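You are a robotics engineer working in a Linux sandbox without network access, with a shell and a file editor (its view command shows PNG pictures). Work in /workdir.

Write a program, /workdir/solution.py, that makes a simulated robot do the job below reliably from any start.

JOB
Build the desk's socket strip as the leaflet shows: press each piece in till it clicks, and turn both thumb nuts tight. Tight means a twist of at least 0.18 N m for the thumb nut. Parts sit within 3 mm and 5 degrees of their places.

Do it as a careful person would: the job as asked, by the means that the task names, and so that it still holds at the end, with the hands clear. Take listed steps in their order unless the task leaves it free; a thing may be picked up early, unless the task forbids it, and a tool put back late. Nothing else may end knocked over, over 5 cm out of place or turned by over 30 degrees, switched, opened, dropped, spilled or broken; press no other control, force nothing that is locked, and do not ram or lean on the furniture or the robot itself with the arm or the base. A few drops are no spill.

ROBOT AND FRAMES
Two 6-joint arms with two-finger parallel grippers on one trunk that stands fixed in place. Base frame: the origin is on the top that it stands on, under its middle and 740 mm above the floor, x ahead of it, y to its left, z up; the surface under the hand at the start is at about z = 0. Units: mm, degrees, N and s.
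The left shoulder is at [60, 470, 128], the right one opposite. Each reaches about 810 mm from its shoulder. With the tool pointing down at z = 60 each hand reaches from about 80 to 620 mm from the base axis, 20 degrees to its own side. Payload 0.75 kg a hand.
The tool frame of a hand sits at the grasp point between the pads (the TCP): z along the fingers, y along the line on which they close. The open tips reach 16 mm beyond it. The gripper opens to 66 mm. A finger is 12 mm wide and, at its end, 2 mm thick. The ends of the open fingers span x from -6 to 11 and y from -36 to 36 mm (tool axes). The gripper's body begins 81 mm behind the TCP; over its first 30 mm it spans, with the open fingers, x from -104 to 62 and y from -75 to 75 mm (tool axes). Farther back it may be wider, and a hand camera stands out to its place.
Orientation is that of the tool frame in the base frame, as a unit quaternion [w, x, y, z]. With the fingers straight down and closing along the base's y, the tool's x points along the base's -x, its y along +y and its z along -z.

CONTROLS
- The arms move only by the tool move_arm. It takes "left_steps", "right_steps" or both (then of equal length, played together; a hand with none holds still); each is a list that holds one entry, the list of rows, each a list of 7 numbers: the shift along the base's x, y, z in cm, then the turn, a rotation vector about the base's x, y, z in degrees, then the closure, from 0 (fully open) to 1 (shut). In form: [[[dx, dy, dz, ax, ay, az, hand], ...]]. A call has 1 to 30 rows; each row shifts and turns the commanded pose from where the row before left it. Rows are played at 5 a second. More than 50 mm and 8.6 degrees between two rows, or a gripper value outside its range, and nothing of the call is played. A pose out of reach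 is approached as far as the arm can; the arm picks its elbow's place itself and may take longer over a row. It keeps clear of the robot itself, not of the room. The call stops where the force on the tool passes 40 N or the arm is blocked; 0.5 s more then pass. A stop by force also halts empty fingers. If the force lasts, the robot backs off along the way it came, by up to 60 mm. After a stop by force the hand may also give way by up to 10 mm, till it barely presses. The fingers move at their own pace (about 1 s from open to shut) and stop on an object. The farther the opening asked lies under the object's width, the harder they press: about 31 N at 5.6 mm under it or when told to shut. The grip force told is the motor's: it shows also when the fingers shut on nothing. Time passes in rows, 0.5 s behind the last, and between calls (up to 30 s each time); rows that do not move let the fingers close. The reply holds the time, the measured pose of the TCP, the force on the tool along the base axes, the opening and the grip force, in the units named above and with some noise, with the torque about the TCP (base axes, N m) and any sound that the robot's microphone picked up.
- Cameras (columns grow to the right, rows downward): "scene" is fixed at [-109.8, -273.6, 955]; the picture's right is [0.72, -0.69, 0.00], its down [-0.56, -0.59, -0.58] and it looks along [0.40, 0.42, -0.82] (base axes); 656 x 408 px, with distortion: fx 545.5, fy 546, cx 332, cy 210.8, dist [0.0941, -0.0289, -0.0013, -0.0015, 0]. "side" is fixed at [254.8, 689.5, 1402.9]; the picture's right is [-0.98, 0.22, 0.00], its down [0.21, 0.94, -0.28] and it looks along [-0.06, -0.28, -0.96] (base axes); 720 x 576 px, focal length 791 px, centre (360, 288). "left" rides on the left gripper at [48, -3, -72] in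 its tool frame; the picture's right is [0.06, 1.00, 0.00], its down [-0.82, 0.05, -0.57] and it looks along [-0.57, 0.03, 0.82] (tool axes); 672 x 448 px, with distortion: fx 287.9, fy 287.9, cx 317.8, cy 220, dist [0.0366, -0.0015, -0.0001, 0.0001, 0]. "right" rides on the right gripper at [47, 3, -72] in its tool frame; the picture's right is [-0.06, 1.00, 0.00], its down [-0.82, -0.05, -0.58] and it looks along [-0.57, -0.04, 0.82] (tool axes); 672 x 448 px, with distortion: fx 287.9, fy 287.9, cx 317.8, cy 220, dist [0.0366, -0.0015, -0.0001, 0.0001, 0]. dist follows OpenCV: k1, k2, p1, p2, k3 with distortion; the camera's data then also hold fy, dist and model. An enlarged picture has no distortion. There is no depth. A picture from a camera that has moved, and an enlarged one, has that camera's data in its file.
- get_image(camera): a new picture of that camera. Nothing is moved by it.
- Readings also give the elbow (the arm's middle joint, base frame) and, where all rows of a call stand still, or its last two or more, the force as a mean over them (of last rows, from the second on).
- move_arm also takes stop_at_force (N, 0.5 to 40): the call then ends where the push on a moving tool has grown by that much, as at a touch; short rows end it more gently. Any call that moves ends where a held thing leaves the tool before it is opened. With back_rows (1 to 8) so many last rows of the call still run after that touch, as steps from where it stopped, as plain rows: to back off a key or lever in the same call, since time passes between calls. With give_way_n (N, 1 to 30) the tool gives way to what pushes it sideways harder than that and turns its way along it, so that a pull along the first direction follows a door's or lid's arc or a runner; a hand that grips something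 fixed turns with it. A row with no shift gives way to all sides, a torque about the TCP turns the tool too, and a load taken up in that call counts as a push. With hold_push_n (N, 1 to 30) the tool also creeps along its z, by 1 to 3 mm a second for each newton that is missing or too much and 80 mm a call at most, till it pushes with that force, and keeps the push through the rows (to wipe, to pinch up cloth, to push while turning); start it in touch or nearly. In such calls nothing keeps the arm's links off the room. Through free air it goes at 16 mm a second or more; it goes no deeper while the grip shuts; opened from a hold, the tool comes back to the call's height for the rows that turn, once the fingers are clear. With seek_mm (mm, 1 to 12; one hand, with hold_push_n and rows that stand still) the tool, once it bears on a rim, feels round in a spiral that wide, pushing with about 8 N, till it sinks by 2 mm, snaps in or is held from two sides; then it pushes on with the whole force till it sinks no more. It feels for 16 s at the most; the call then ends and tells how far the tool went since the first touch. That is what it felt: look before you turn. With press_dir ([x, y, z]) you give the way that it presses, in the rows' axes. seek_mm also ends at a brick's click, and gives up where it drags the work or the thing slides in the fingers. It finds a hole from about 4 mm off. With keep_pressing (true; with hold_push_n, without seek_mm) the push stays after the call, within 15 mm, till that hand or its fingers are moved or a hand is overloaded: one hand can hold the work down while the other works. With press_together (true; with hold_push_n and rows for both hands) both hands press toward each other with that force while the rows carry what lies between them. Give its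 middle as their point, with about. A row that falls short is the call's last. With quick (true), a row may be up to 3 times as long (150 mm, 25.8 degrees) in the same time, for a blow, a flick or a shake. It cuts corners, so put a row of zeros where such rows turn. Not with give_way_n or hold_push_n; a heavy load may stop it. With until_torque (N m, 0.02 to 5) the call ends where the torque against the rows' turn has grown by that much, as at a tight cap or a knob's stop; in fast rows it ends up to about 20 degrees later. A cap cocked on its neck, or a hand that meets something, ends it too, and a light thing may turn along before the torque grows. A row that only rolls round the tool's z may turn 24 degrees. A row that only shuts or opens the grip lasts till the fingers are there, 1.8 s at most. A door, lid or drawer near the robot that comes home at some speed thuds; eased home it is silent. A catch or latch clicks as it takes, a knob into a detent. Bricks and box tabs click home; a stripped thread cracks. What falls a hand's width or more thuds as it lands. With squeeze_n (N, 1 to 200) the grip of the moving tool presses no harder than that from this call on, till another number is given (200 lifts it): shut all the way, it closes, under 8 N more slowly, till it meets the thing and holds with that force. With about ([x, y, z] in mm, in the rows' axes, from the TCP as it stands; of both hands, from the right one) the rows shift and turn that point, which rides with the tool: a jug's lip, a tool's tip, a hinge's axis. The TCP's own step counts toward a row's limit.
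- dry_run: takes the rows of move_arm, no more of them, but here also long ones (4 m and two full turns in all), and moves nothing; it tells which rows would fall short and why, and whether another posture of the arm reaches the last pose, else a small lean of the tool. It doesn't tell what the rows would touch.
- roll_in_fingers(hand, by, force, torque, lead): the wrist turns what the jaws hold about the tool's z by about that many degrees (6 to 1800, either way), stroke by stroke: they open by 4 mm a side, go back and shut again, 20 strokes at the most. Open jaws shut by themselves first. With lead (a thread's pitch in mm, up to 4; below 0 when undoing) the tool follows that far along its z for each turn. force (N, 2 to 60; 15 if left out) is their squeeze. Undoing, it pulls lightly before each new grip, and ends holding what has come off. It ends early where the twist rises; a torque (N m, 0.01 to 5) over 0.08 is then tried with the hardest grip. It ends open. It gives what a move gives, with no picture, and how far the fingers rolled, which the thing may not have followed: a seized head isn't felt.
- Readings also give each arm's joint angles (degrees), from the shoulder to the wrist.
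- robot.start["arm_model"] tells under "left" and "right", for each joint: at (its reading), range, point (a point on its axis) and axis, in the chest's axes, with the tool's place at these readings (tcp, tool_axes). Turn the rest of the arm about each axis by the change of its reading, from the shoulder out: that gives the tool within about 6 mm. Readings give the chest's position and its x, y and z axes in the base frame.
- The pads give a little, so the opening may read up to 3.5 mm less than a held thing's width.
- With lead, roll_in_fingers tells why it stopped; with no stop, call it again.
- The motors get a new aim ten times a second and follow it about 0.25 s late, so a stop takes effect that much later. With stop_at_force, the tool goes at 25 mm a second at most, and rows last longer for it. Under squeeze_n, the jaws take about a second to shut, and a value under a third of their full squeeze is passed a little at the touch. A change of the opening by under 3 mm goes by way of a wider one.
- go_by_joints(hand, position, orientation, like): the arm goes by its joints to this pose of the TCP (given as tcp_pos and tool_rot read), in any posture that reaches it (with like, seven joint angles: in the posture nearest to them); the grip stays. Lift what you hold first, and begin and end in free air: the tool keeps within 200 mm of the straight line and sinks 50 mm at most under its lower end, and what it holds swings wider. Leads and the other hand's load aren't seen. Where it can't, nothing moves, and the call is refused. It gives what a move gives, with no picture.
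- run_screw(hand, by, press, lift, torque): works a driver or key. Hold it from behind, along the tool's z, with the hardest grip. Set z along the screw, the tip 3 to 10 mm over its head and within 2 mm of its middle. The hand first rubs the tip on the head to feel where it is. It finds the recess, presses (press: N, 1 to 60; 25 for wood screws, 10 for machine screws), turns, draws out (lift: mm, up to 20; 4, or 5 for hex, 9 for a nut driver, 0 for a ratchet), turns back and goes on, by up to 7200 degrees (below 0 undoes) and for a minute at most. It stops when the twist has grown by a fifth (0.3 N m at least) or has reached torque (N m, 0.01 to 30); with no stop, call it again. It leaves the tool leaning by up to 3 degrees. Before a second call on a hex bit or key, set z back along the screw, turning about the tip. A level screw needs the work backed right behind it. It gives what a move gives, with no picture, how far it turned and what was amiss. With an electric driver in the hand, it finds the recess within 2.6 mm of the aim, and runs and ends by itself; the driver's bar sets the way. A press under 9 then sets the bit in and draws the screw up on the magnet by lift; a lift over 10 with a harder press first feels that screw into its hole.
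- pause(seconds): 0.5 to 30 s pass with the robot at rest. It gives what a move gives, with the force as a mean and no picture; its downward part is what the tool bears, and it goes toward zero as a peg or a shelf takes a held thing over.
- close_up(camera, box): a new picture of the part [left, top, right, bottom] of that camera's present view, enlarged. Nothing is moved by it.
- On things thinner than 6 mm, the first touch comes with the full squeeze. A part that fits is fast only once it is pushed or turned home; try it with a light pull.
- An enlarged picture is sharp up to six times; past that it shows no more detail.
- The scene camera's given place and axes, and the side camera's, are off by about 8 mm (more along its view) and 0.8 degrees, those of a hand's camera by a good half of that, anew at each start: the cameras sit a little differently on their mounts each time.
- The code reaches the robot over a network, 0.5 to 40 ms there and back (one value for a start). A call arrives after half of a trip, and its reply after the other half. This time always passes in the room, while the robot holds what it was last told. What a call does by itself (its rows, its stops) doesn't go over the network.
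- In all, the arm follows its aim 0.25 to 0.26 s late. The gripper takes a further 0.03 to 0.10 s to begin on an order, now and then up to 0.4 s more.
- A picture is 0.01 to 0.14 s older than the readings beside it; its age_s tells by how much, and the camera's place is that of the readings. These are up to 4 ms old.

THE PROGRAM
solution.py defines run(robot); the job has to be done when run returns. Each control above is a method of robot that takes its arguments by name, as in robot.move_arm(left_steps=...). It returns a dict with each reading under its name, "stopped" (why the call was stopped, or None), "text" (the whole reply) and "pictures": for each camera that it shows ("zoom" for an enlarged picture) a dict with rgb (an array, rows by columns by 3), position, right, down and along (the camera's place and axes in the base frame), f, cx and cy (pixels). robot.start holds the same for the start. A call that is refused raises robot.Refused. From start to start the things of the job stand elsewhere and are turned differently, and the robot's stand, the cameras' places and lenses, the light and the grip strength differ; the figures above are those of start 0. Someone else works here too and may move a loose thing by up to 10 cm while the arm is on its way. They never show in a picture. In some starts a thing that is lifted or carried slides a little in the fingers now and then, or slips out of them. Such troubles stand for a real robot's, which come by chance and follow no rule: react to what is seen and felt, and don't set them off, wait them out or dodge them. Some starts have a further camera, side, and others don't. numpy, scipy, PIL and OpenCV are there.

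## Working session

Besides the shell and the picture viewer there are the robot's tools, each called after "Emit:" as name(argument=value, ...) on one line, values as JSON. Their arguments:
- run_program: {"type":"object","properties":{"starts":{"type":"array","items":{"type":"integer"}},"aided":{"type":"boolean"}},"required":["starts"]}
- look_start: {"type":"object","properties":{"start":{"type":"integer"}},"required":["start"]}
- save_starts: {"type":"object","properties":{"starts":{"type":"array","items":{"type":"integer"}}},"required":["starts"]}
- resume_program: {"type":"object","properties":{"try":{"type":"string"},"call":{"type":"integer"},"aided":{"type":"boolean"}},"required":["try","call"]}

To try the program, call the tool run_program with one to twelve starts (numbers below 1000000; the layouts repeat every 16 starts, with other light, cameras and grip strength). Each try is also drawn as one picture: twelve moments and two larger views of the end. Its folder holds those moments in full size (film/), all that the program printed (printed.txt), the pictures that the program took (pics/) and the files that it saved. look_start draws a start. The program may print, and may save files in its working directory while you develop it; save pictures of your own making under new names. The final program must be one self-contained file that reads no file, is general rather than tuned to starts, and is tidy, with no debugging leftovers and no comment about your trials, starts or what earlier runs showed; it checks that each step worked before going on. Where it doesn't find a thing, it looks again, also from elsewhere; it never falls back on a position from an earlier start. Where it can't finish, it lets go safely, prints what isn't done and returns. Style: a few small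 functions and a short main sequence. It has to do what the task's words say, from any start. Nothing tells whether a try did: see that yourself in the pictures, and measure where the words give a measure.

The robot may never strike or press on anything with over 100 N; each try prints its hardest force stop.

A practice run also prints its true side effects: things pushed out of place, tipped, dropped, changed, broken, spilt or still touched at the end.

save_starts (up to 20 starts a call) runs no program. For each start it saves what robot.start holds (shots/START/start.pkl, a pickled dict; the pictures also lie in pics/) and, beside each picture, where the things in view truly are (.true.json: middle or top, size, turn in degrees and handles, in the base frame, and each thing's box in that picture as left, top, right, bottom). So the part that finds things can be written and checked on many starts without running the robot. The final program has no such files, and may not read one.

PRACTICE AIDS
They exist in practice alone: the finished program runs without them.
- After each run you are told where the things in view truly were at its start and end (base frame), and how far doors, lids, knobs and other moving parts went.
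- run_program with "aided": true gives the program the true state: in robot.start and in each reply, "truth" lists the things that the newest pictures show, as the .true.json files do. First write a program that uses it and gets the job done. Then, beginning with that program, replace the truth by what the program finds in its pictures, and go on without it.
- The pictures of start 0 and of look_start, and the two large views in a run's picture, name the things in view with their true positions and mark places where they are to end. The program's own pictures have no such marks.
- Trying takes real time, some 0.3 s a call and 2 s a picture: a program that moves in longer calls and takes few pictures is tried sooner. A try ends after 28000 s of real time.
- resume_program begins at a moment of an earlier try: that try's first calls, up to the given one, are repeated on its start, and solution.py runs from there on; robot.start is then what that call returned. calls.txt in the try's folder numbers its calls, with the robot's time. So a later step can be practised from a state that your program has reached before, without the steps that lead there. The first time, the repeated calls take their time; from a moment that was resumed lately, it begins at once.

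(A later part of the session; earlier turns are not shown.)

```bash
cd /workdir && cp -r src dev/src_v9 && cat src/a_geo.py src/b_parts.py
```

```text
"""Builds the desk's socket strip with two arms and their hand cameras.

Lengths are in mm and angles in degrees. A pose is a 4x4 matrix; a step between two poses is
six numbers, a shift and a rotation vector, both along the axes that the poses are given in.
"""
from functools import lru_cache

import cv2
import numpy as np
from numpy.linalg import inv, norm
from scipy.spatial import ConvexHull
from scipy.spatial.transform import Rotation

UP = np.array([0.0, 0.0, 1.0])


# ---------------------------------------------------------------- geometry

def pose(rotation=np.eye(3), place=(0, 0, 0)):
    result = np.zeros(np.broadcast_shapes(np.shape(rotation)[:-2], np.shape(place)[:-1]) + (4, 4))
    result[..., :3, :3], result[..., :3, 3], result[..., 3, 3] = rotation, place, 1
    return result


def shift(x=0, y=0, z=0):
    return pose(place=(x, y, z))


def turn(axis, angle):
    """The rotation about "x", "y" or "z"; an array of angles gives an array of poses."""
    i, j = {"x": (1, 2), "y": (2, 0), "z": (0, 1)}[axis]
    result = np.zeros(np.shape(angle) + (4, 4)) + np.eye(4)
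    result[..., i, i] = result[..., j, j] = np.cos(np.radians(angle))
    result[..., j, i] = np.sin(np.radians(angle))
    result[..., i, j] = -result[..., j, i]
    return result


def nudge(start, step):
    rotation = cv2.Rodrigues(np.radians(np.array(step[3:], float)))[0]
    return pose(rotation @ start[:3, :3], start[:3, 3] + step[:3])


def step_to(goal, start):
    rotation = Rotation.from_matrix(goal[:3, :3] @ start[:3, :3].T)
    return np.r_[goal[:3, 3] - start[:3, 3], rotation.as_rotvec(degrees=True)]


def apply(frame, points):
    return np.asarray(points, float) @ np.swapaxes(frame[..., :3, :3], -1, -2) + frame[..., None, :3, 3]


def unit(vector):
    return vector / (norm(vector, axis=-1, keepdims=True) + 1e-12)


def tilt(frame):
    """How far the frame's z leans from the vertical."""
    return np.degrees(np.arccos(np.clip(frame[..., 2, 2], -1, 1)))


def heading(frame):
    return np.degrees(np.arctan2(frame[1, 0], frame[0, 0]))


def spread(*deviations):
    return np.diag(np.square(deviations, dtype=float))


def rect(length, width, x=0, y=0):
    return np.array([[-1, -1], [1, -1], [1, 1], [-1, 1]]) * [length / 2, width / 2] + [x, y]


def ring(diameter, x=0, y=0, corners=12):
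    angles = np.arange(corners) * 2 * np.pi / corners
    radius = diameter / (1 + np.cos(np.pi / corners))
    return np.c_[np.cos(angles), np.sin(angles)] * radius + [x, y]


def level(outline, z):
    return np.c_[outline, np.full(len(outline), z)]


def between(start, end, spacing):
    count = max(1, round(norm(np.subtract(end, start)) / spacing))
    return start + np.outer((np.arange(count) + 0.5) / count, np.subtract(end, start))


class Shape:
    """Convex solids, with sample points on their edges and their coloured skin.

    A row of `edges` is a point, the edge's direction, the normals of the faces that meet there,
    and a radius: a rounded edge (radius over 0) shows only where it is part of the outline.
    """

    def __init__(self, spacing=3.0, repeats=0):
        self.spacing, self.repeats = spacing, repeats  # a pattern may repeat along x
        self.pieces, self.planes = [], np.zeros((0, 6, 4))
        self.edges, self.skin = np.zeros((0, 13)), np.zeros((0, 4))

    def line(self, start, end, faces=(UP, UP), radius=0):
        points = between(start, end, self.spacing)
        rest = np.r_[unit(np.subtract(end, start)), faces[0], faces[1], radius]
        self.edges = np.r_[self.edges, np.c_[points, np.tile(rest, (len(points), 1))]]
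        return self

    def mark(self, outline, z, facing=UP):
        corners = level(outline, z)
        for start, end in zip(corners, np.roll(corners, -1, 0)):
            self.line(start, end, (facing, facing))
        return self

    def solid(self, corners, margin=0):
        planes = np.unique(ConvexHull(corners).equations.round(4), axis=0) - [0, 0, 0, margin]
        return self._join(planes[None], [corners])

    def block(self, outline, low, high, margin=0):
        return self.solid(np.r_[level(outline, low), level(outline, high)], margin)

    def paint(self, points, colour):
        self.skin = np.r_[self.skin, np.c_[points, np.full(len(points), list(COLOURS).index(colour))]]
        return self

    def rim(self, outline, low, high, colour=None, radius=0):
        """The edges and side skin of a prism, grown by `radius` all round."""
        lows, highs = level(outline, low), level(outline, high)
        normals = unit(np.cross(np.roll(lows, -1, 0) - lows, UP))
        for i, normal in enumerate(normals):
            j = (i + 1) % len(outline)
            self.line(highs[i], highs[j], (normal, UP), radius).line(lows[i], lows[j], (normal, -UP), radius)
            self.line(lows[j], highs[j], (normal, normals[j]), radius or 0.01 * (len(outline) > 4))
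            for point in between(lows[i], lows[j], 3 * self.spacing) if colour else ():
                self.paint(between(point, point + UP * (high - low), 3 * self.spacing) + normal * radius, colour)
        return self

    def prism(self, outline, low, high, colour=None, radius=0):
        self.block(outline, low, high, 0.7 * radius).rim(outline, low, high, colour, radius)
        for share in (0.45, 0.8) if colour else ():
            inner = outline.mean(0) + share * (outline - outline.mean(0))
            for start, end in zip(inner, np.roll(inner, -1, 0)):
                points = between(start, end, 3 * self.spacing)
                self.paint(np.r_[level(points, high + radius), level(points, low - radius)], colour)
        return self

    def add(self, other, at=np.eye(4)):
        directions = (other.edges[:, 3:12].reshape(-1, 3) @ at[:3, :3].T).reshape(-1, 9)
        self.edges = np.r_[self.edges, np.c_[apply(at, other.edges[:, :3]), directions, other.edges[:, 12]]]
        self.skin = np.r_[self.skin, np.c_[apply(at, other.skin[:, :3]), other.skin[:, 3]]]
        return self._join(other.planes @ inv(at), [apply(at, piece) for piece in other.pieces])

    def _join(self, planes, pieces):
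        faces = max(planes.shape[1], self.planes.shape[1])
        padded = [np.pad(p, ((0, 0), (0, faces - p.shape[1]), (0, 0)), "edge") for p in (self.planes, planes)]
        self.planes, self.pieces = np.concatenate(padded), self.pieces + pieces
        self.corners = np.concatenate(self.pieces)
        self.radius = norm(self.corners, axis=1).max()
        return self

    def heights(self, points):
        """How far the points lie outside each face, as an array of faces by solids by points."""
        planes = np.swapaxes(self.planes, 0, 1).astype(np.float32)
        return planes[..., :3] @ points.astype(np.float32).T + planes[..., 3:]

    def distance(self, points):
        return self.heights(points).max(0).min(0)

    def hides(self, points, eye):
        near, far = self.heights(points) + 0.2, self.heights(eye[None]) + 0.2
        crossing = near / np.where(near == far, 1e-6, near - far)
        enter, leave = np.where(near > far, crossing, 0).max(0), np.where(near > far, 1, crossing).min(0)
        return (np.maximum(enter, 0) < np.minimum(leave, 1)).any(0)


# ---------------------------------------------------------------- what things look like

# Ranges of brightness, red against green and yellow against blue, as logs relative to the table.
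COLOURS = {
    "black": ((-1.9, -0.55), (-0.10, 0.04), (-0.24, 0.03)),
    "slate": ((-1.7, -0.45), (-0.12, 0.00), (-0.28, -0.04)),
    "grey": ((-1.0, -0.05), (-0.10, -0.01), (-0.22, -0.05)),
    "white": ((-0.45, 0.6), (-0.07, -0.01), (-0.16, -0.05)),
    "red": ((-1.4, -0.2), (0.45, 1.30), (0.20, 0.62)),
    "green": ((-1.4, -0.2), (-1.00, -0.25), (-0.05, 0.25)),
    "blue": ((-1.5, -0.2), (-0.90, -0.13), (-1.40, -0.40)),
    "yellow": ((-1.3, 0.1), (0.05, 0.26), (0.48, 1.90)),
    "orange": ((-1.1, 0.0), (0.34, 1.00), (0.42, 1.40)),
    "brass": ((-1.3, 0.6), (0.03, 0.30), (0.35, 1.60)),
    "wood": ((-0.8, 0.2), (0.14, 0.40), (0.25, 0.65)),
}
PITCH, STUD, RAIL = 49, 168, 25.8
TWIST = 0.33  # N m that a nut is turned to, as read with the friction of the wrist in it
PAD = np.array([4.0, 0.0, 11.0])  # the middle of the pads in the tool frame


def module(colour, *marks):
    shape = Shape(2.5).prism(rect(45, 45), -17, 17, colour)
    for outline in marks:
        shape.mark(outline, 17)
    return shape


def charger(colour, height):
    top = height / 2
    shape = Shape(2).prism(rect(32, 19), 21.5 - top, top - 2.5, colour, 2.5).mark(rect(12, 5), top)
    for x in (-9.5, 9.5):
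        shape.prism(rect(0.4, 0.4, x), 2 - top, 19 - top, radius=1.8)
    return shape


def trough_shape():
    shape = Shape(4, PITCH).prism(rect(369, 57.4), -10, 10, "slate").block(rect(340, 36), -14, -10)
    for pocket in range(6):
        shape.mark(rect(47, 47, (pocket - 2.5) * PITCH), 10)
    for x in (-STUD, STUD):
        shape.prism(rect(0.4, 0.4, x), 10, 36, radius=2.3)
    return shape


def frame_shape():
    shape = Shape(4).rim(rect(369, 57.2), -8, 8.2, "white").mark(rect(291, 46), 8.2).mark(rect(291, 46), -6, -UP)
    for side in (-1, 1):
        shape.block(rect(39, 57.2, side * 165), -8, 8).block(rect(291, 5.6, 0, side * RAIL), -8, 8)
        shape.mark(ring(7.4, side * STUD), 8.2).mark(ring(10.4, side * STUD), -8.2, -UP)
        for z in (-8, 8):
            shape.paint(np.r_[level(ring(26, side * 165), z), between([-146, side * 26, z], [146, side * 26, z], 12)], "white")
    return shape


def hole_shape(diameter):
    return Shape().block(ring(diameter), -2, -1).mark(ring(diameter, corners=36), 0)


def block_shape():
    return Shape(4).prism(rect(210, 40), -12, 12, "wood")


@lru_cache(None)
def fingers(gap):
    """The two fingers in the tool frame."""
    shape = Shape(2)
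    for side in (-1, 1):
        def section(back):
            width = [-0.7 - 0.44 * back, 9.3 + 0.2 * back]
            depth = [gap / 2 + 0.14 * back, gap / 2 + 1.5 + 0.44 * back]
            return np.array([[x, side * y, 16 - back] for x in width for y in depth])

        tip, root = section(0), section(55)
        shape.solid(np.r_[tip, root, root - 25 * UP]).block(rect(52, 70, -10, side * (gap / 2 + 55)), -70, -36)
        facing = [np.array([1, 0, -1])] * 2
        shape.line(tip[0], tip[2], facing).line(tip[2], tip[3], facing)
        shape.line(tip[0], root[0], facing).line(tip[3], section(35)[3], facing)
    return shape


@lru_cache(None)
def hand_balls(gap):
    """Balls (x, y, z, radius) in the tool frame that cover the gripper: the body's first, then the fingers'."""
    balls = [(0, y, -100, 26) for y in range(-54, 55, 18)] + [(0, 0, z, 34) for z in (-135, -165, -200)]
    balls += [(52, 0, -84, 17), (40, 0, -108, 20), (-50, 0, -120, 26), (-86, -8, -118, 30), (-86, 8, -118, 30)]
    balls += [(x, side * y, z, 16) for x in (-10, 10) for side in (-1, 1) for y, z in ((64, -92), (gap / 2 + 28, -70))]
    for back in (0, 3, 7, 12, 18, 25, 34, 44, 55, 68):
        wide = min(back, 55)
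        for x in np.linspace(-0.7 - 0.44 * wide, 9.3 + 0.2 * wide, 4 + back // 16):
            for y in (gap / 2 + 0.14 * wide, gap / 2 + 1.5 + 0.44 * wide):
                balls += [(x, y, 16 - back, 0.04 * back), (x, -y, 16 - back, 0.04 * back)]
    return np.array(balls)


def furniture_shape(leaflet):
    """Room to keep out of, from the middle of the wooden block: the spray kit, the leaflets, the wall."""
    shape = Shape().block(rect(248, 56, -10, -210), -12, -2).block(rect(256, 42, -25, -208), -12, 56)
    shape.block(rect(290, 440, -35, -482), -12, 130)
    for right, left in ((leaflet - 220, leaflet + 220), (-745, -305)):
        shape.solid(np.array([[x, y, z] for y in (right, left) for x, z in ((153, -12), (328, 258), (345, -12))]))
    return shape.block(rect(100, 2000, 490), -12, 900)


def unknown_room():
    """Where anything may stand, as long as the table has not been looked at."""
    shape = Shape().block(rect(800, 1400, 350), 0, 150)
    return shape.solid(np.array([[x, y, z] for y in (-900, 700) for x, z in ((450, 0), (640, 290), (900, 290), (900, 0))]))


def robot_shape():
    shape = Shape().block(ring(104), 0, 32).block(ring(68), 0, 90)
    shape.solid(np.r_[level(ring(46), 85), level(ring(46, -150), 585)], 26)
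    for y in (-470, 470):
        shape.block(ring(226, 60, y), 0, 24).block(ring(130, 60, y), 0, 175)
    return shape


class Thing:
    """Something on the table. Its frame lies in its middle, with x along the trough once it is fitted."""

    def __init__(self, name, shape, colour, turns=2):
        self.name, self.shape, self.colour, self.long = name, shape, colour, shape.radius > 100
        self.turns = turns  # how many turns about z leave it as it is
        self.rests = [np.eye(4)]  # how it can lie on the table, the usual way first
        self.pose, self.missing, self.tumbled = None, True, False
        self.lights, self.merit = [], 0  # of the fits since it was found
        self.refuted = []  # places where a close look did not show it

    def refute(self, tumbled=False):
        """Notes that it is not where, or not as, it was thought to be."""
        self.missing, self.tumbled = True, self.tumbled or tumbled
        self.refuted.append(self.pose[:3, 3])

    def lying(self, rest, x=0, y=0):
        return shift(x, y, -apply(rest, self.shape.corners)[:, 2].min()) @ rest

    def any_way(self):
        """Turns that cover the ways in which it may have landed. A long thing keeps its heading, roughly."""
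        if self.long:
            return np.array([turn("z", heading(self.pose) + yaw) @ turn("y", pitch) @ turn("x", roll)
                             for yaw in np.arange(-20, 21, 2.5) for pitch in (0, -4, 4, -8, 8)
                             for roll in (0, -20, 20, -43, 43, -66, 66, 90)[:3 if pitch else None]])
        return np.array([turn("z", bearing) @ turn("y", lean) @ turn("z", spin) for lean in range(0, 181, 18)
                         for bearing in np.linspace(0, 360, int(20 * np.sin(np.radians(lean))) + 1, endpoint=False)
                         for spin in range(0, 360 // self.turns, 18 if self.turns <= 4 else 30)])

    def lookalikes(self):
        """The turns after which it looks much the same, beginning with none."""
        if "charger" in self.name:
            return shift(z=9.5) @ turn("y", [0, 90, 180, 270]) @ shift(z=-9.5)
        turns = [np.eye(4)] + [turn("z", 90)] * (self.turns == 2 and not self.long)
        return turns + [turn("x", 180) @ each for each in turns if self.tumbled and not self.long]


class Part(Thing):
    """A piece to be fitted at one of `seats` in the trough's frame, which it meets `entry` mm higher up.

    It is gripped across one of `widths` (along its y, along its x) at one of the heights `holds`,
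    the best first, and the tool may lean by `lean` degrees when it is set in. A piece that clicks
    is pushed home with the fingertips `span` mm apart. The face frame can also be taken by a rail.
    """

    def __init__(self, name, shape, colour, seats, entry, widths, holds, span=0, turns=2, lean=25):
        super().__init__(name, shape, colour, turns)
        self.seats, self.entry, self.lean, self.span, self.clicks = seats, entry, lean, span, span > 0
        self.seat, self.fitted, self.turned, self.tries = None, False, 0, 0
        self.rests += [turn("x", 90), turn("x", 180)] + [turn("y", 90)] * (turns == 2 and not self.long)
        self.twins = turn("z", np.arange(turns) * 360 / turns)
        self.releases = self.twins[None]  # for each rest, the poses relative to it in which the part may be let go
        if self.long:  # the hand cannot lie level on the table, so the frame is let go a little short of a quarter turn
            short = [self.lying(turn("x", 62), 0, -20), shift(z=22) @ self.lying(turn("x", 96)), self.lying(self.rests[2])]
            self.releases = np.array([np.r_[self.twins, inv(self.lying(rest)) @ at @ self.twins] for rest, at in zip(self.rests, short)])
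        grips = [(shift(z=hold) @ turn("z", angle), widths[angle // 90 % len(widths)], rank)
                 for rank, hold in enumerate(holds) for angle in range(0, 360, 90 if turns <= 4 else 30)]
        height = np.ptp(shape.corners[:, 2])
        middles = [shift(y=y) for y in (-RAIL, RAIL)] if self.long else [shift(z=shape.corners[:, 2].max() - height / 2)]
        grips += [(middle @ turn("x", angle), height, 2) for middle in middles for angle in (90, -90)]
        grips += [(middle @ twin, 6, 3) for middle in middles for twin in self.twins if self.long]
        grips = [(at @ turn("y", slant) @ pose(place=-PAD), width, rank) for at, width, rank in grips
                 for slant in range(0, 360, 10) if width < (60 if rank < 2 else 40)]
        self.grasps, self.widths, self.ranks = (np.array(column, float) for column in zip(*grips))


def job_parts():
    """The pieces in the leaflet's order."""
    def pocket(number, z, x=0):
        return shift((number - 2.5) * PITCH + x, 0, z)

    holes = ring(7.7, -9.5), ring(7.7, 9.5)
    modules = [("black switch", module("black").prism(rect(16, 28), 17, 21, "orange")),
               ("grey fuse", module("grey", ring(13))),
               ("white socket", module("white", *holes)),
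               ("red socket", module("red", *holes)),
               ("green charging", module("green", rect(15, 7, 0, -9.25), rect(15, 7, 0, 9.25))),
               ("blue network", module("blue", rect(17, 19, -11), rect(17, 19, 11)))]
    parts = [Part(name + " module", shape, name.split()[0], [pocket(number, 11)], 16, [45], (8, 2), 35, 4 if "fuse" in name else 2)
             for number, (name, shape) in enumerate(modules)]
    parts.append(Part("face frame", frame_shape(), "white", [shift(z=18)], 30, [58, 370], (1,)))
    nut = Shape(2).prism(ring(24.8, corners=20), -4, 8, "black").prism(ring(13.5), -8, -4).mark(ring(6.1), 8)
    nut.mark(ring(6.1), -8, -UP).paint(level(ring(10), -8), "brass")
    studs = [shift(x, 0, 34) for x in (-STUD, STUD)]
    parts += [Part("thumb nut", nut, "black", studs, 10, [26], (0,), 0, 12, 5) for _ in studs]
    insert = Shape(1.5).prism(rect(15, 17), -15, 15, "yellow").mark(rect(9.3, 12.4), 15)
    ports = [pocket(5, 27, x) for x in (-11, 11)]
    parts += [Part("yellow network insert", insert, "yellow", ports, 16, [17, 15], (11, 0), 12) for _ in ports]
    carrier = Shape(1.5).prism(ring(15), 0, 14, "orange").prism(ring(10), -15, 0).mark(ring(2, corners=6), 14)
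    parts.append(Part("orange fuse carrier", carrier, "orange", [pocket(1, 28)], 15, [16], (10, 4), 6, 12))
    for number, colour, height in ((2, "white", 56), (3, "black", 66)):
        parts.append(Part(colour + " charger", charger(colour, height), colour, [pocket(number, 9 + height / 2)],
                          19, [24, 37], (height / 2 - 11, 9), 12, lean=60))
        parts[-1].rests = [turn("x", 90), turn("y", 90), turn("x", 180)]
    return parts
```

```bash
cd /workdir && cat src/c_vis.py src/d_arm.py
```

```text
# ---------------------------------------------------------------- fitting shapes to a picture

class View:
    """An undistorted picture, the camera's pose, and the (shape, pose) pairs that may hide things."""

    def __init__(self, picture, camera, blockers=()):
        self.camera, self.blockers = camera, blockers
        self.focal, self.centre = picture["f"], np.array([picture["cx"], picture["cy"]]) - 0.5
        self.size = np.array(picture["rgb"].shape[1::-1])
        logs = np.log(cv2.GaussianBlur(picture["rgb"].astype(np.float32), (0, 0), 0.7) + 8)
        self.tone = cv2.transform(logs, np.float32([[1 / 3, 1 / 3, 1 / 3], [1, -1, 0], [0.5, 0.5, -1]]))

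    def project(self, points):
        local = (points - self.camera[:3, 3]) @ self.camera[:3, :3]
        return local[..., :2] / np.maximum(local[..., 2:], 1) * self.focal + self.centre

    def pixel(self, points):
        """How many mm a pixel spans at these points."""
        return np.maximum((points - self.camera[:3, 3]) @ self.camera[:3, 2], 1) / self.focal

    def onto(self, points, z):
        """Where the rays through these points meet the level z, as x and y."""
        eye = self.camera[:3, 3]
        return eye[:2] + (points - eye)[:, :2] * (eye[2] - z) / np.maximum(eye[2] - points[:, 2:], 10)

    def read(self, pixels):
        pixels = np.atleast_2d(pixels[..., 0]).astype(np.float32), np.atleast_2d(pixels[..., 1]).astype(np.float32)
        return cv2.remap(self.tone, *pixels, cv2.INTER_LINEAR, borderMode=cv2.BORDER_REPLICATE)

    def sees(self, points):
        pixels, eye = self.project(points), self.camera[:3, 3]
        seen = ((pixels > 4) & (pixels < self.size - 5)).all(1)
        for shape, at in self.blockers:
            rays, middle = unit(points - eye), at[:3, 3] - eye
            near = seen & (middle @ middle - (rays @ middle) ** 2 < shape.radius ** 2)
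            if near.any():
                seen[near] = ~shape.hides(apply(inv(at), points[near]), apply(inv(at), eye)[0])
        return seen

    def motion(self, points, about):
        """How the points' pixels move with each number of a step of the thing at `about`."""
        slopes = (self.project(points) - self.centre) / self.focal
        axes = self.camera[:3, :3].T
        shifts = (axes[:2] - slopes[..., None] * axes[2]) / self.pixel(points)[:, None, None]
        return np.concatenate([shifts, np.radians(np.cross((points - about[:3, 3])[:, None], shifts))], 2)


def likeness(tone, colour):
    """From 0 to 1, how well tones relative to the table's suit a colour."""
    low, high = np.float32(COLOURS[colour]).T
    softness = np.float32([0.15, 0.012, 0.02]) + np.float32([0, 0.1, 0.1]) * np.minimum(abs(low), abs(high))
    outside = np.maximum(np.maximum(low - tone, tone - high), 0) / softness
    return np.exp(-0.5 * np.einsum("...i,...i", outside, outside))


def edges_seen(view, shape, at):
    """The visible edge points of a shape and their directions, both in its own frame, and their share."""
    eye = apply(inv(at), view.camera[:3, 3])[0]
    edges = shape.edges
    first, second = (((eye - edges[:, :3]) * edges[:, k:k + 3]).sum(1) > 0 for k in (6, 9))
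    edges = edges[np.where(edges[:, 12] > 0, first != second, first | second)]
    outward = unit(np.cross(edges[:, 3:6], eye - edges[:, :3]))
    outward *= np.sign((outward * (edges[:, 6:9] + edges[:, 9:12])).sum(1))[:, None]
    points = edges[:, :3] + outward * edges[:, 12:]
    seen = view.sees(apply(at, points))
    share = seen.sum() / max(len(seen), 1)
    seen[seen] = ~shape.hides(points[seen], eye)
    return points[seen], edges[seen, 3:6], share


def skin_seen(view, shape, at, squarely=False):
    """The pixels and colours of the visible skin, if so asked without what is seen at a glancing angle."""
    eye, points = apply(inv(at), view.camera[:3, 3])[0], shape.skin[:, :3]
    seen = view.sees(apply(at, points))
    if squarely:
        seen &= shape.distance(points) - shape.distance(points + unit(points - eye)) > 0.2
    seen[seen] = ~shape.hides(points[seen], eye)
    return view.project(apply(at, points[seen])), shape.skin[seen, 3].astype(int)


def edge_normals(view, points, directions, at):
    pixels = view.project(apply(at, points))
    along = unit(view.project(apply(at, points + 0.1 * directions)) - pixels)
    return pixels, np.c_[-along[:, 1], along[:, 0]]


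def edge_maps(tone):
    """For eight directions across an edge, how much each pixel stands out as lying on such an edge."""
    dx, dy = cv2.Sobel(tone, -1, 1, 0, scale=1 / 8), cv2.Sobel(tone, -1, 0, 1, scale=1 / 8)
    xx, xy, yy = (np.einsum("ijk,ijk->ij", a, b) for a, b in ((dx, dx), (dx, dy), (dy, dy)))
    total = xx + yy + 1e-9
    strength = total / (total + 0.035 ** 2)
    maps = []
    for angle in np.arange(8) * np.pi / 8:
        c, s = np.float32([np.cos(angle), np.sin(angle)])
        edge = strength * ((c * c * xx + 2 * c * s * xy + s * s * yy) / total) ** 4
        maps.append(cv2.GaussianBlur(edge, (0, 0), 0.8) - 0.7 * cv2.GaussianBlur(edge, (0, 0), 3.5))
    return maps


def sweep(view, shape, guesses, doubt, cell):
    """Slides each guess across the picture. Gives (merit, guess, best place for it), best first."""
    drawn = [(at, *edges_seen(view, shape, at)[:2]) for at in guesses]
    drawn = [(at, points, *edge_normals(view, points, ways, at)) for at, points, ways in drawn if len(points) > 9]
    if not drawn:
        return []
    middle = apply(drawn[0][0], drawn[0][1].mean(0))
    scale = min(1.0, view.pixel(middle)[0] / cell)
    motion = view.motion(middle, drawn[0][0])[0]
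    reach = int(np.clip(2.5 * scale * np.linalg.eigvalsh(motion @ doubt @ motion.T)[-1] ** 0.5, 3, 45))
    tone = cv2.resize(view.tone, None, fx=scale, fy=scale, interpolation=cv2.INTER_AREA)
    tone = cv2.copyMakeBorder(tone, *[reach + 8] * 4, cv2.BORDER_REPLICATE)
    covered = np.concatenate([item[2] for item in drawn]) * scale
    corner, end = covered.min(0).astype(int), covered.max(0).astype(int) + 2 * reach + 17
    tone = tone[corner[1]:end[1], corner[0]:end[0]]
    used = np.unique(shape.skin[:, 3]).astype(int)
    maps = np.array(edge_maps(tone) + [likeness(tone, list(COLOURS)[index]) for index in used])
    windows = np.lib.stride_tricks.sliding_window_view(maps, (2 * reach + 1,) * 2, (1, 2))

    def total(pixels, layers, most):
        every = len(pixels) // most + 1
        spots = np.rint((pixels[::every] + 0.5) * scale + 7.5 - corner).astype(int)
        spots = spots.clip(0, np.array(windows.shape[2:0:-1]) - 1)
        return windows[layers[::every], spots[:, 1], spots[:, 0]].sum(0) / max(len(spots), 1)

    results = []
    for at, points, pixels, normals in drawn:
        merit = total(pixels, np.rint(np.arctan2(normals[:, 1], normals[:, 0]) * 8 / np.pi).astype(int) % 8, 250)
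        spots, colours = skin_seen(view, shape, at)
        merit = merit * (len(points) / len(drawn[0][1])) ** 0.5 + 0.2 * total(spots, 8 + used.searchsorted(colours), 40)
        anchor, moved = points.mean(0), at
        aim = view.project(apply(at, anchor))[0] + (np.array(cv2.minMaxLoc(merit)[3]) - reach) / scale
        for _ in range(2):
            motion = view.motion(apply(moved, anchor), moved)[0]
            miss = aim - view.project(apply(moved, anchor))[0]
            moved = nudge(moved, doubt @ motion.T @ np.linalg.solve(motion @ doubt @ motion.T, miss))
        results.append((merit.max(), at, moved))
    return sorted(results, key=lambda result: -result[0])


def crossings(view, pixels, normals, reach):
    """Sharp steps of tone across each edge point: how far off they lie, and how clear they are."""
    across = pixels[:, None] + np.arange(-reach - 5, reach + 6)[:, None] * normals[:, None]
    along = normals[:, None, ::-1] * [1.5, -1.5]
    profile = view.read(across) + view.read(across + along) + view.read(across - along)
    slope = norm(profile[:, 2:] - profile[:, :-2], axis=2) / 6
    before, peak, after = slope[:, 3:-5], slope[:, 4:-4], slope[:, 5:-3]
    sharp = np.maximum(peak - 0.8 * np.minimum(slope[:, :-8], slope[:, 8:]), 0)
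    offsets = np.arange(-reach, reach + 1) + 0.5 * (before - after) / np.minimum(before - 2 * peak + after, -1e-9)
    return offsets, np.where((peak >= before) & (peak > after), sharp / (sharp + 0.015), 0) ** 2


class Fit:
    """A shape drawn onto the edges of a picture, starting at `start`, for a prior (guess, doubt)."""

    def __init__(self, view, shape, guess, doubt, start, cell):
        self.guess, self.doubt, self.pose = guess, doubt, start
        self.score, self.colour, self.shaded, self.merit = 0, 0, 0, -np.inf
        for coarseness in (1, 0.7, 0.45, 0.3, 0.15, 0, 0):
            if coarseness in (1, 0.3):
                points, directions, self.share = edges_seen(view, shape, self.pose)
            if len(points) < 10:
                return
            pixels, normals = edge_normals(view, points, directions, self.pose)
            pixel = view.pixel(apply(self.pose, points))
            width = np.maximum(0.8, np.maximum(0.32, 1.3 * coarseness * np.maximum(cell, pixel)) / pixel)
            offsets, clear = crossings(view, pixels, normals, min(30, int(2.5 * width.max()) + 1))
            motion = np.einsum("ni,nij->nj", normals, view.motion(apply(self.pose, points), self.pose))
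            step, strain = np.zeros(6), inv(doubt) @ step_to(self.pose, guess)
            for _ in range(3):
                votes = clear * np.exp(-0.5 * ((offsets - (motion @ step)[:, None]) / width[:, None]) ** 2)
                pull = motion / ((votes.sum(1) + 0.1) * width ** 2 * (1 + len(points) / 100))[:, None]
                self.weight = pull.T @ (motion * votes.sum(1)[:, None])
                step = np.linalg.solve(self.weight + inv(doubt), pull.T @ (votes * offsets).sum(1) - strain)
            self.pose = nudge(self.pose, step)
        spots, colours = skin_seen(view, shape, self.pose, squarely=True)
        tones = view.read(spots)[0] if len(spots) else np.zeros((1, 3))
        suits = np.concatenate([likeness(tones[colours == k], list(COLOURS)[k]) for k in set(colours)] or [[1]])
        self.colour, self.shaded, self.light = suits.mean(), (suits ** 0.2).mean(), np.percentile(tones[:, 0], 80)
        rays = unit(points - apply(inv(self.pose), view.camera[:3, 3]))
        lengths = np.minimum(norm(np.cross(directions, rays), axis=1) / 0.7, 1)  # edges seen end on count for little
        self.score = np.average(np.minimum(1.4 * votes.max(1), 1), weights=lengths)
        step = step_to(self.pose, guess)
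        surprise = np.log1p(step @ inv(doubt) @ step / 10) * (3 if shape.repeats else 1)
        self.size = lengths.sum() ** 0.5
        self.merit = (self.score + 0.4 * self.colour - 0.65) * self.size - surprise


def locate(view, shape, guesses, doubt, tries=3):
    """The best fit of a shape near any of the guesses, or None if the view shows none of them."""
    cell = min(3.0, shape.radius / 22)
    starts = []
    for _, guess, moved in sweep(view, shape, guesses, doubt, cell):
        if len(starts) < tries and all(abs(apply(moved, shape.corners) - apply(other, shape.corners)).max() > 3 * cell
                                       for _, other in starts):
            starts.append((guess, moved))
    fits = [Fit(view, shape, guess, doubt, moved, cell) for guess, moved in starts]
    best = max(fits, key=lambda fit: fit.merit, default=None)
    if best and shape.repeats and doubt[0, 0] + doubt[1, 1] > 100:
        fits += [Fit(view, shape, best.guess, doubt, best.pose @ shift(x), cell) for x in (-shape.repeats, shape.repeats)]
    return max(fits, key=lambda fit: fit.merit, default=None)


# ---------------------------------------------------------------- the arms

class Trouble(Exception):
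    """A step did not go as planned."""


class Arm:
    """One arm. `joints` are as the motors tell them; tool poses are the true ones, as far as known."""

    LIMITS = np.array([[-150, -80, 16, -165, 16, -168], [150, 76, 138, 165, 120, 168]])
    # What the readings may be off by: per joint, per joint and load, and from posture to posture.
    DOUBT = spread(1.5, 1.5, 1.5, 3, 3, 2, 0.01, 1, 2, 2, 2, 0.01, 1.2, 1.2, 1.2, 0.5, 0.5, 0.3)

    def __init__(self, robot, side):
        self.robot, self.side = robot, side
        model = robot.start["arm_model"][side]
        points = np.array([model["point"][1], model["point"][3], model["point"][5], model["tcp"]])
        self.shoulder = points[0] + robot.start["chest position"]
        self.links = norm(np.diff(points, axis=0), axis=1)
        self.errors, self.play = np.zeros(18), np.zeros(6)
        self.closure, self.held, self.grasp, self.width, self.pickup, self.misses = 0.0, None, None, 0, None, 0
        self.mount, self.table_tone, self.clicks = np.eye(4), None, 0
        self.dead_ends = np.zeros((0, 6))  # postures from which the robot would not go on
        self.take(robot.start)
        self.last_look = self.joints
        self.lens = View(robot.start["pictures"][side], self.camera_in_tool(robot.start["pictures"][side]))
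        self.mounted = self.find_mount()

    def chain(self, joints):
        """The frames of the six joints; the last one is the tool's."""
        frames = [pose(place=self.shoulder)]
        lengths = 0, 0, self.links[0], self.links[1], 0, self.links[2]
        for axis, length, angle in zip("zyyzyz", lengths, np.moveaxis(joints, -1, 0)):
            frames.append(frames[-1] @ shift(z=length) @ turn(axis, angle))
        return frames[1:]

    def solve(self, tool):
        """The joint angles for a tool pose, or for an array of them."""
        upper, fore, hand = self.links
        x, y, z = np.moveaxis(tool[..., :3, 3] - hand * tool[..., :3, 2] - self.shoulder, -1, 0)
        elbow = np.arccos(np.clip((x * x + y * y + z * z - upper ** 2 - fore ** 2) / (2 * upper * fore), -1, 1))
        lean = np.arctan2(np.hypot(x, y), z) - np.arctan2(fore * np.sin(elbow), upper + fore * np.cos(elbow))
        base = np.arctan2(y, x)
        rest = turn("y", -np.degrees(lean + elbow)) @ turn("z", -np.degrees(base)) @ tool
        wrist = (np.arctan2(rest[..., 1, 2], rest[..., 0, 2]), np.radians(tilt(rest)),
                 np.arctan2(rest[..., 2, 1], -rest[..., 2, 0]))
        return np.degrees(np.stack([base, lean, elbow, *wrist], -1))

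    def effects(self, joints):
        """How each of the errors moves the tool in this posture."""
        frames = np.array(self.chain(joints))
        axes, origins = frames[range(6), :3, [2, 1, 1, 2, 1, 2]], frames[:, :3, 3]
        moves = np.c_[np.radians(np.cross(axes, origins[5] - origins)), axes].T
        loads = np.cross(axes, apply(frames[5], [0, 0, -120]) - origins)[:, 2] / 300
        return np.c_[moves, moves * loads, np.eye(6)]

    def tool_at(self, joints):
        return nudge(self.chain(joints)[5], self.effects(joints) @ self.errors)

    def joints_for(self, tool):
        joints = self.solve(tool)
        for _ in range(3):
            joints = self.solve(nudge(tool, -self.effects(joints) @ self.errors))
        return joints

    @property
    def tool(self):
        return self.tool_at(self.joints)

    @property
    def empty(self):
        """Whether the fingers have shut past what they were holding."""
        return self.gap < max(self.width - 6, 1.5)

    def take(self, reply):
        """Takes in the readings of a reply."""
        w, x, y, z = reply[self.side + "_tool_rot"]
        self.reading = pose(Rotation.from_quat([x, y, z, w]).as_matrix(), reply[self.side + "_tcp_pos"])
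        self.joints, self.gap = self.solve(self.reading), reply[self.side + "_finger_gap"]
        self.force = np.array(reply[self.side + "_contact_force"])
        self.twist = -self.reading[:3, 2] @ reply[self.side + "_wrist_torque"]
        heard = str(reply.get("heard"))
        self.clicks += ("snap" in heard or "click" in heard) - ("pop" in heard)
        if reply.get("stopped"):
            self.play = np.zeros(6)
        return reply

    def camera_in_tool(self, picture):
        axes = Rotation.from_matrix(np.c_[picture["right"], picture["down"], picture["along"]]).as_matrix()
        return self.mount @ inv(self.reading) @ pose(axes, picture["position"])

    def photograph(self, points=None):
        """A picture enlarged on these points of the tool frame, and the camera's pose in that frame."""
        corner, size = np.zeros(2), self.lens.size
        if points is not None:
            pixels = self.lens.project(points).clip(0, size)
            size = size * np.clip((np.ptp(pixels, axis=0) / size).max(), 0.2, 1)
            corner = ((pixels.min(0) + pixels.max(0) - size) / 2).clip(0, self.lens.size - size)
        reply = self.robot.close_up(camera=self.side, box=[int(n) for n in (*corner, *(corner + size))])
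        return reply["pictures"]["zoom"], self.camera_in_tool(reply["pictures"]["zoom"])

    def find_mount(self):
        """Works out from the open fingers in the picture where the camera really sits."""
        view = View(*self.photograph())
        guesses = [pose(place=view.camera[:3, 2] * depth) for depth in range(-15, 16, 3)]
        fit = locate(view, fingers(66), guesses, spread(6, 6, 6, 0.2, 0.2, 0.2))
        if fit and fit.score > 0.8:
            self.mount, self.lens.camera = inv(fit.pose), inv(fit.pose) @ self.lens.camera
        return bool(fit and fit.score > 0.8)

    def send(self, steps, **options):
        rows = [[*(step[:3] / 10).tolist(), *step[3:].tolist(), self.closure] for step in steps]
        return self.take(self.robot.move_arm(**{self.side + "_steps": [rows]}, **options))

    def aim(self, joints):
        """The pose to ask for, so that the joints come to rest at these angles despite their friction."""
        out = 0.0028 * norm(self.chain(joints)[4][:2, 3] - self.shoulder[:2])
        return self.chain(joints + self.play * [0.12, 0.75 * out, 0.2, 0.2, 0.15, 0.1] - [0, out, 0, 0, 0, 0])[5]

    def follow(self, path, **options):
        """Moves through a list of postures, one a row. Raises Trouble if the arm is stopped."""
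        steps, last, aim = [], self.joints, self.aim(self.joints)
        for joints in path:
            self.play = np.clip(self.play + (joints - last) / 0.02, -1, 1)
            last, before, aim = joints, aim, self.aim(joints)
            step = step_to(aim, before)
            pieces = int(max(norm(step[:3]) / 49, norm(step[3:]) / 8.5)) + 1
            steps += [step / pieces] * pieces
        steps.append(np.zeros(6))
        for first in range(0, len(steps), 30):
            reply = self.send(steps[first:first + 30], **options)
            if reply["stopped"]:
                raise Trouble(f"the {self.side} arm was stopped: {reply['stopped']}")
        self.check_reach(reply["text"], step_to(self.chain(last)[5], self.reading))

    def check_reach(self, told, miss):
        if "out of reach" in told and norm(miss) > 6:
            self.dead_ends = np.r_[self.dead_ends, [self.joints]]
            raise Trouble(f"the {self.side} arm fell short")

    def glide(self, *goals, pace=12, **options):
        """Moves the tool in straight lines, `pace` mm a row."""
        path, start = [], self.tool
        for goal in goals:
            step = step_to(goal, start)
            count = int(max(norm(step[:3]) / pace, norm(step[3:]) / 5)) + 1
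            path += [self.joints_for(nudge(start, step * (k + 1) / count)) for k in range(count)]
            start = goal
        if (abs(np.diff([self.joints] + path, axis=0)) > 40).any():
            raise Trouble(f"the {self.side} wrist cannot follow")
        self.follow(path, **options)

    def inch(self, goal, within=0.7):
        """Closes in on a pose from above, in steps that the joints' friction lets through without overshoot.

        Ends when the pads, or the corners of what is held, have got there, or at a touch. Gives the distance left.
        """
        marks = apply(inv(self.grasp), self.held.shape.corners) if self.held else rect(0, self.gap) @ np.eye(2, 3) + PAD
        drop, force, told = max(self.tool[2, 3] - goal[2, 3], 0) + 8, self.force, ""
        for _ in range(12):
            miss, step = apply(goal, marks) - apply(self.tool, marks), step_to(goal, self.tool)
            if norm(miss[:, :2], axis=1).max() < within and step[2] > -1.2 or norm(self.force - force) > 12:
                break
            step[2] = np.clip(step[2], -min(drop, 4), 0)
            drop += step[2]
            reply = self.send([step / max(1, norm(step[:2]) / 8, norm(step[3:]) / 4)])
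            told += reply["text"]
            if reply["stopped"]:
                raise Trouble(f"the {self.side} arm was stopped: {reply['stopped']}")
        self.check_reach(told, step_to(goal, self.tool))
        return norm(step_to(goal, self.tool)[:3])

    def roll(self, angle, pace, **options):
        """Turns the last joint alone, `pace` degrees a row. Gives the reason if that ends early."""
        count = int(abs(angle) / pace) + 1
        step = np.r_[0, 0, 0, self.aim(self.joints)[:3, 2] * angle / count]
        return self.send([step] * count + [np.zeros(6)], **options)["stopped"]

    def grip(self, gap, wait=True):
        self.closure = float(np.clip(1 - gap / 66, 0, 1))
        if wait:
            self.send([np.zeros(6)] * 2)

    def press(self, force, **options):
        """Presses straight down, and then takes the load off again."""
        self.send([np.zeros(6)] * 15, hold_push_n=force, press_dir=[0, 0, -1], **options)
        self.send([np.zeros(6)] * 10, hold_push_n=1, press_dir=[0, 0, -1])

    def ease(self, tools):
        """How awkward tool poses are for this arm; infinite where it cannot take them."""
        joints = self.solve(tools) - self.errors[:6]
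        margin = np.minimum(joints - self.LIMITS[0], self.LIMITS[1] - joints)
        body = hand_balls(66)[:15]
        lowest = (tools[..., 2, :3] @ body[:, :3].T + tools[..., 2, 3:] - body[:, 3]).min(-1)
        outward = tools[..., :2, 3] - 60 * tools[..., :2, 2] - self.shoulder[:2]
        off_mount = norm(outward, axis=-1) > np.clip(145 + 50 * abs((unit(outward) * tools[..., :2, 1]).sum(-1)), 156, 180)
        cost = 3 * np.exp(-abs(margin) / 10).sum(-1) + ((180 - tilt(tools)) / 25) ** 2 + 6 * np.exp(-abs(lowest) / 8)
        cost += 30 * (norm(joints[..., None, :] - self.dead_ends, axis=-1) < 15).any(-1)
        return np.where((margin.min(-1) > 0) & (lowest > 4) & off_mount, cost, np.inf)
```

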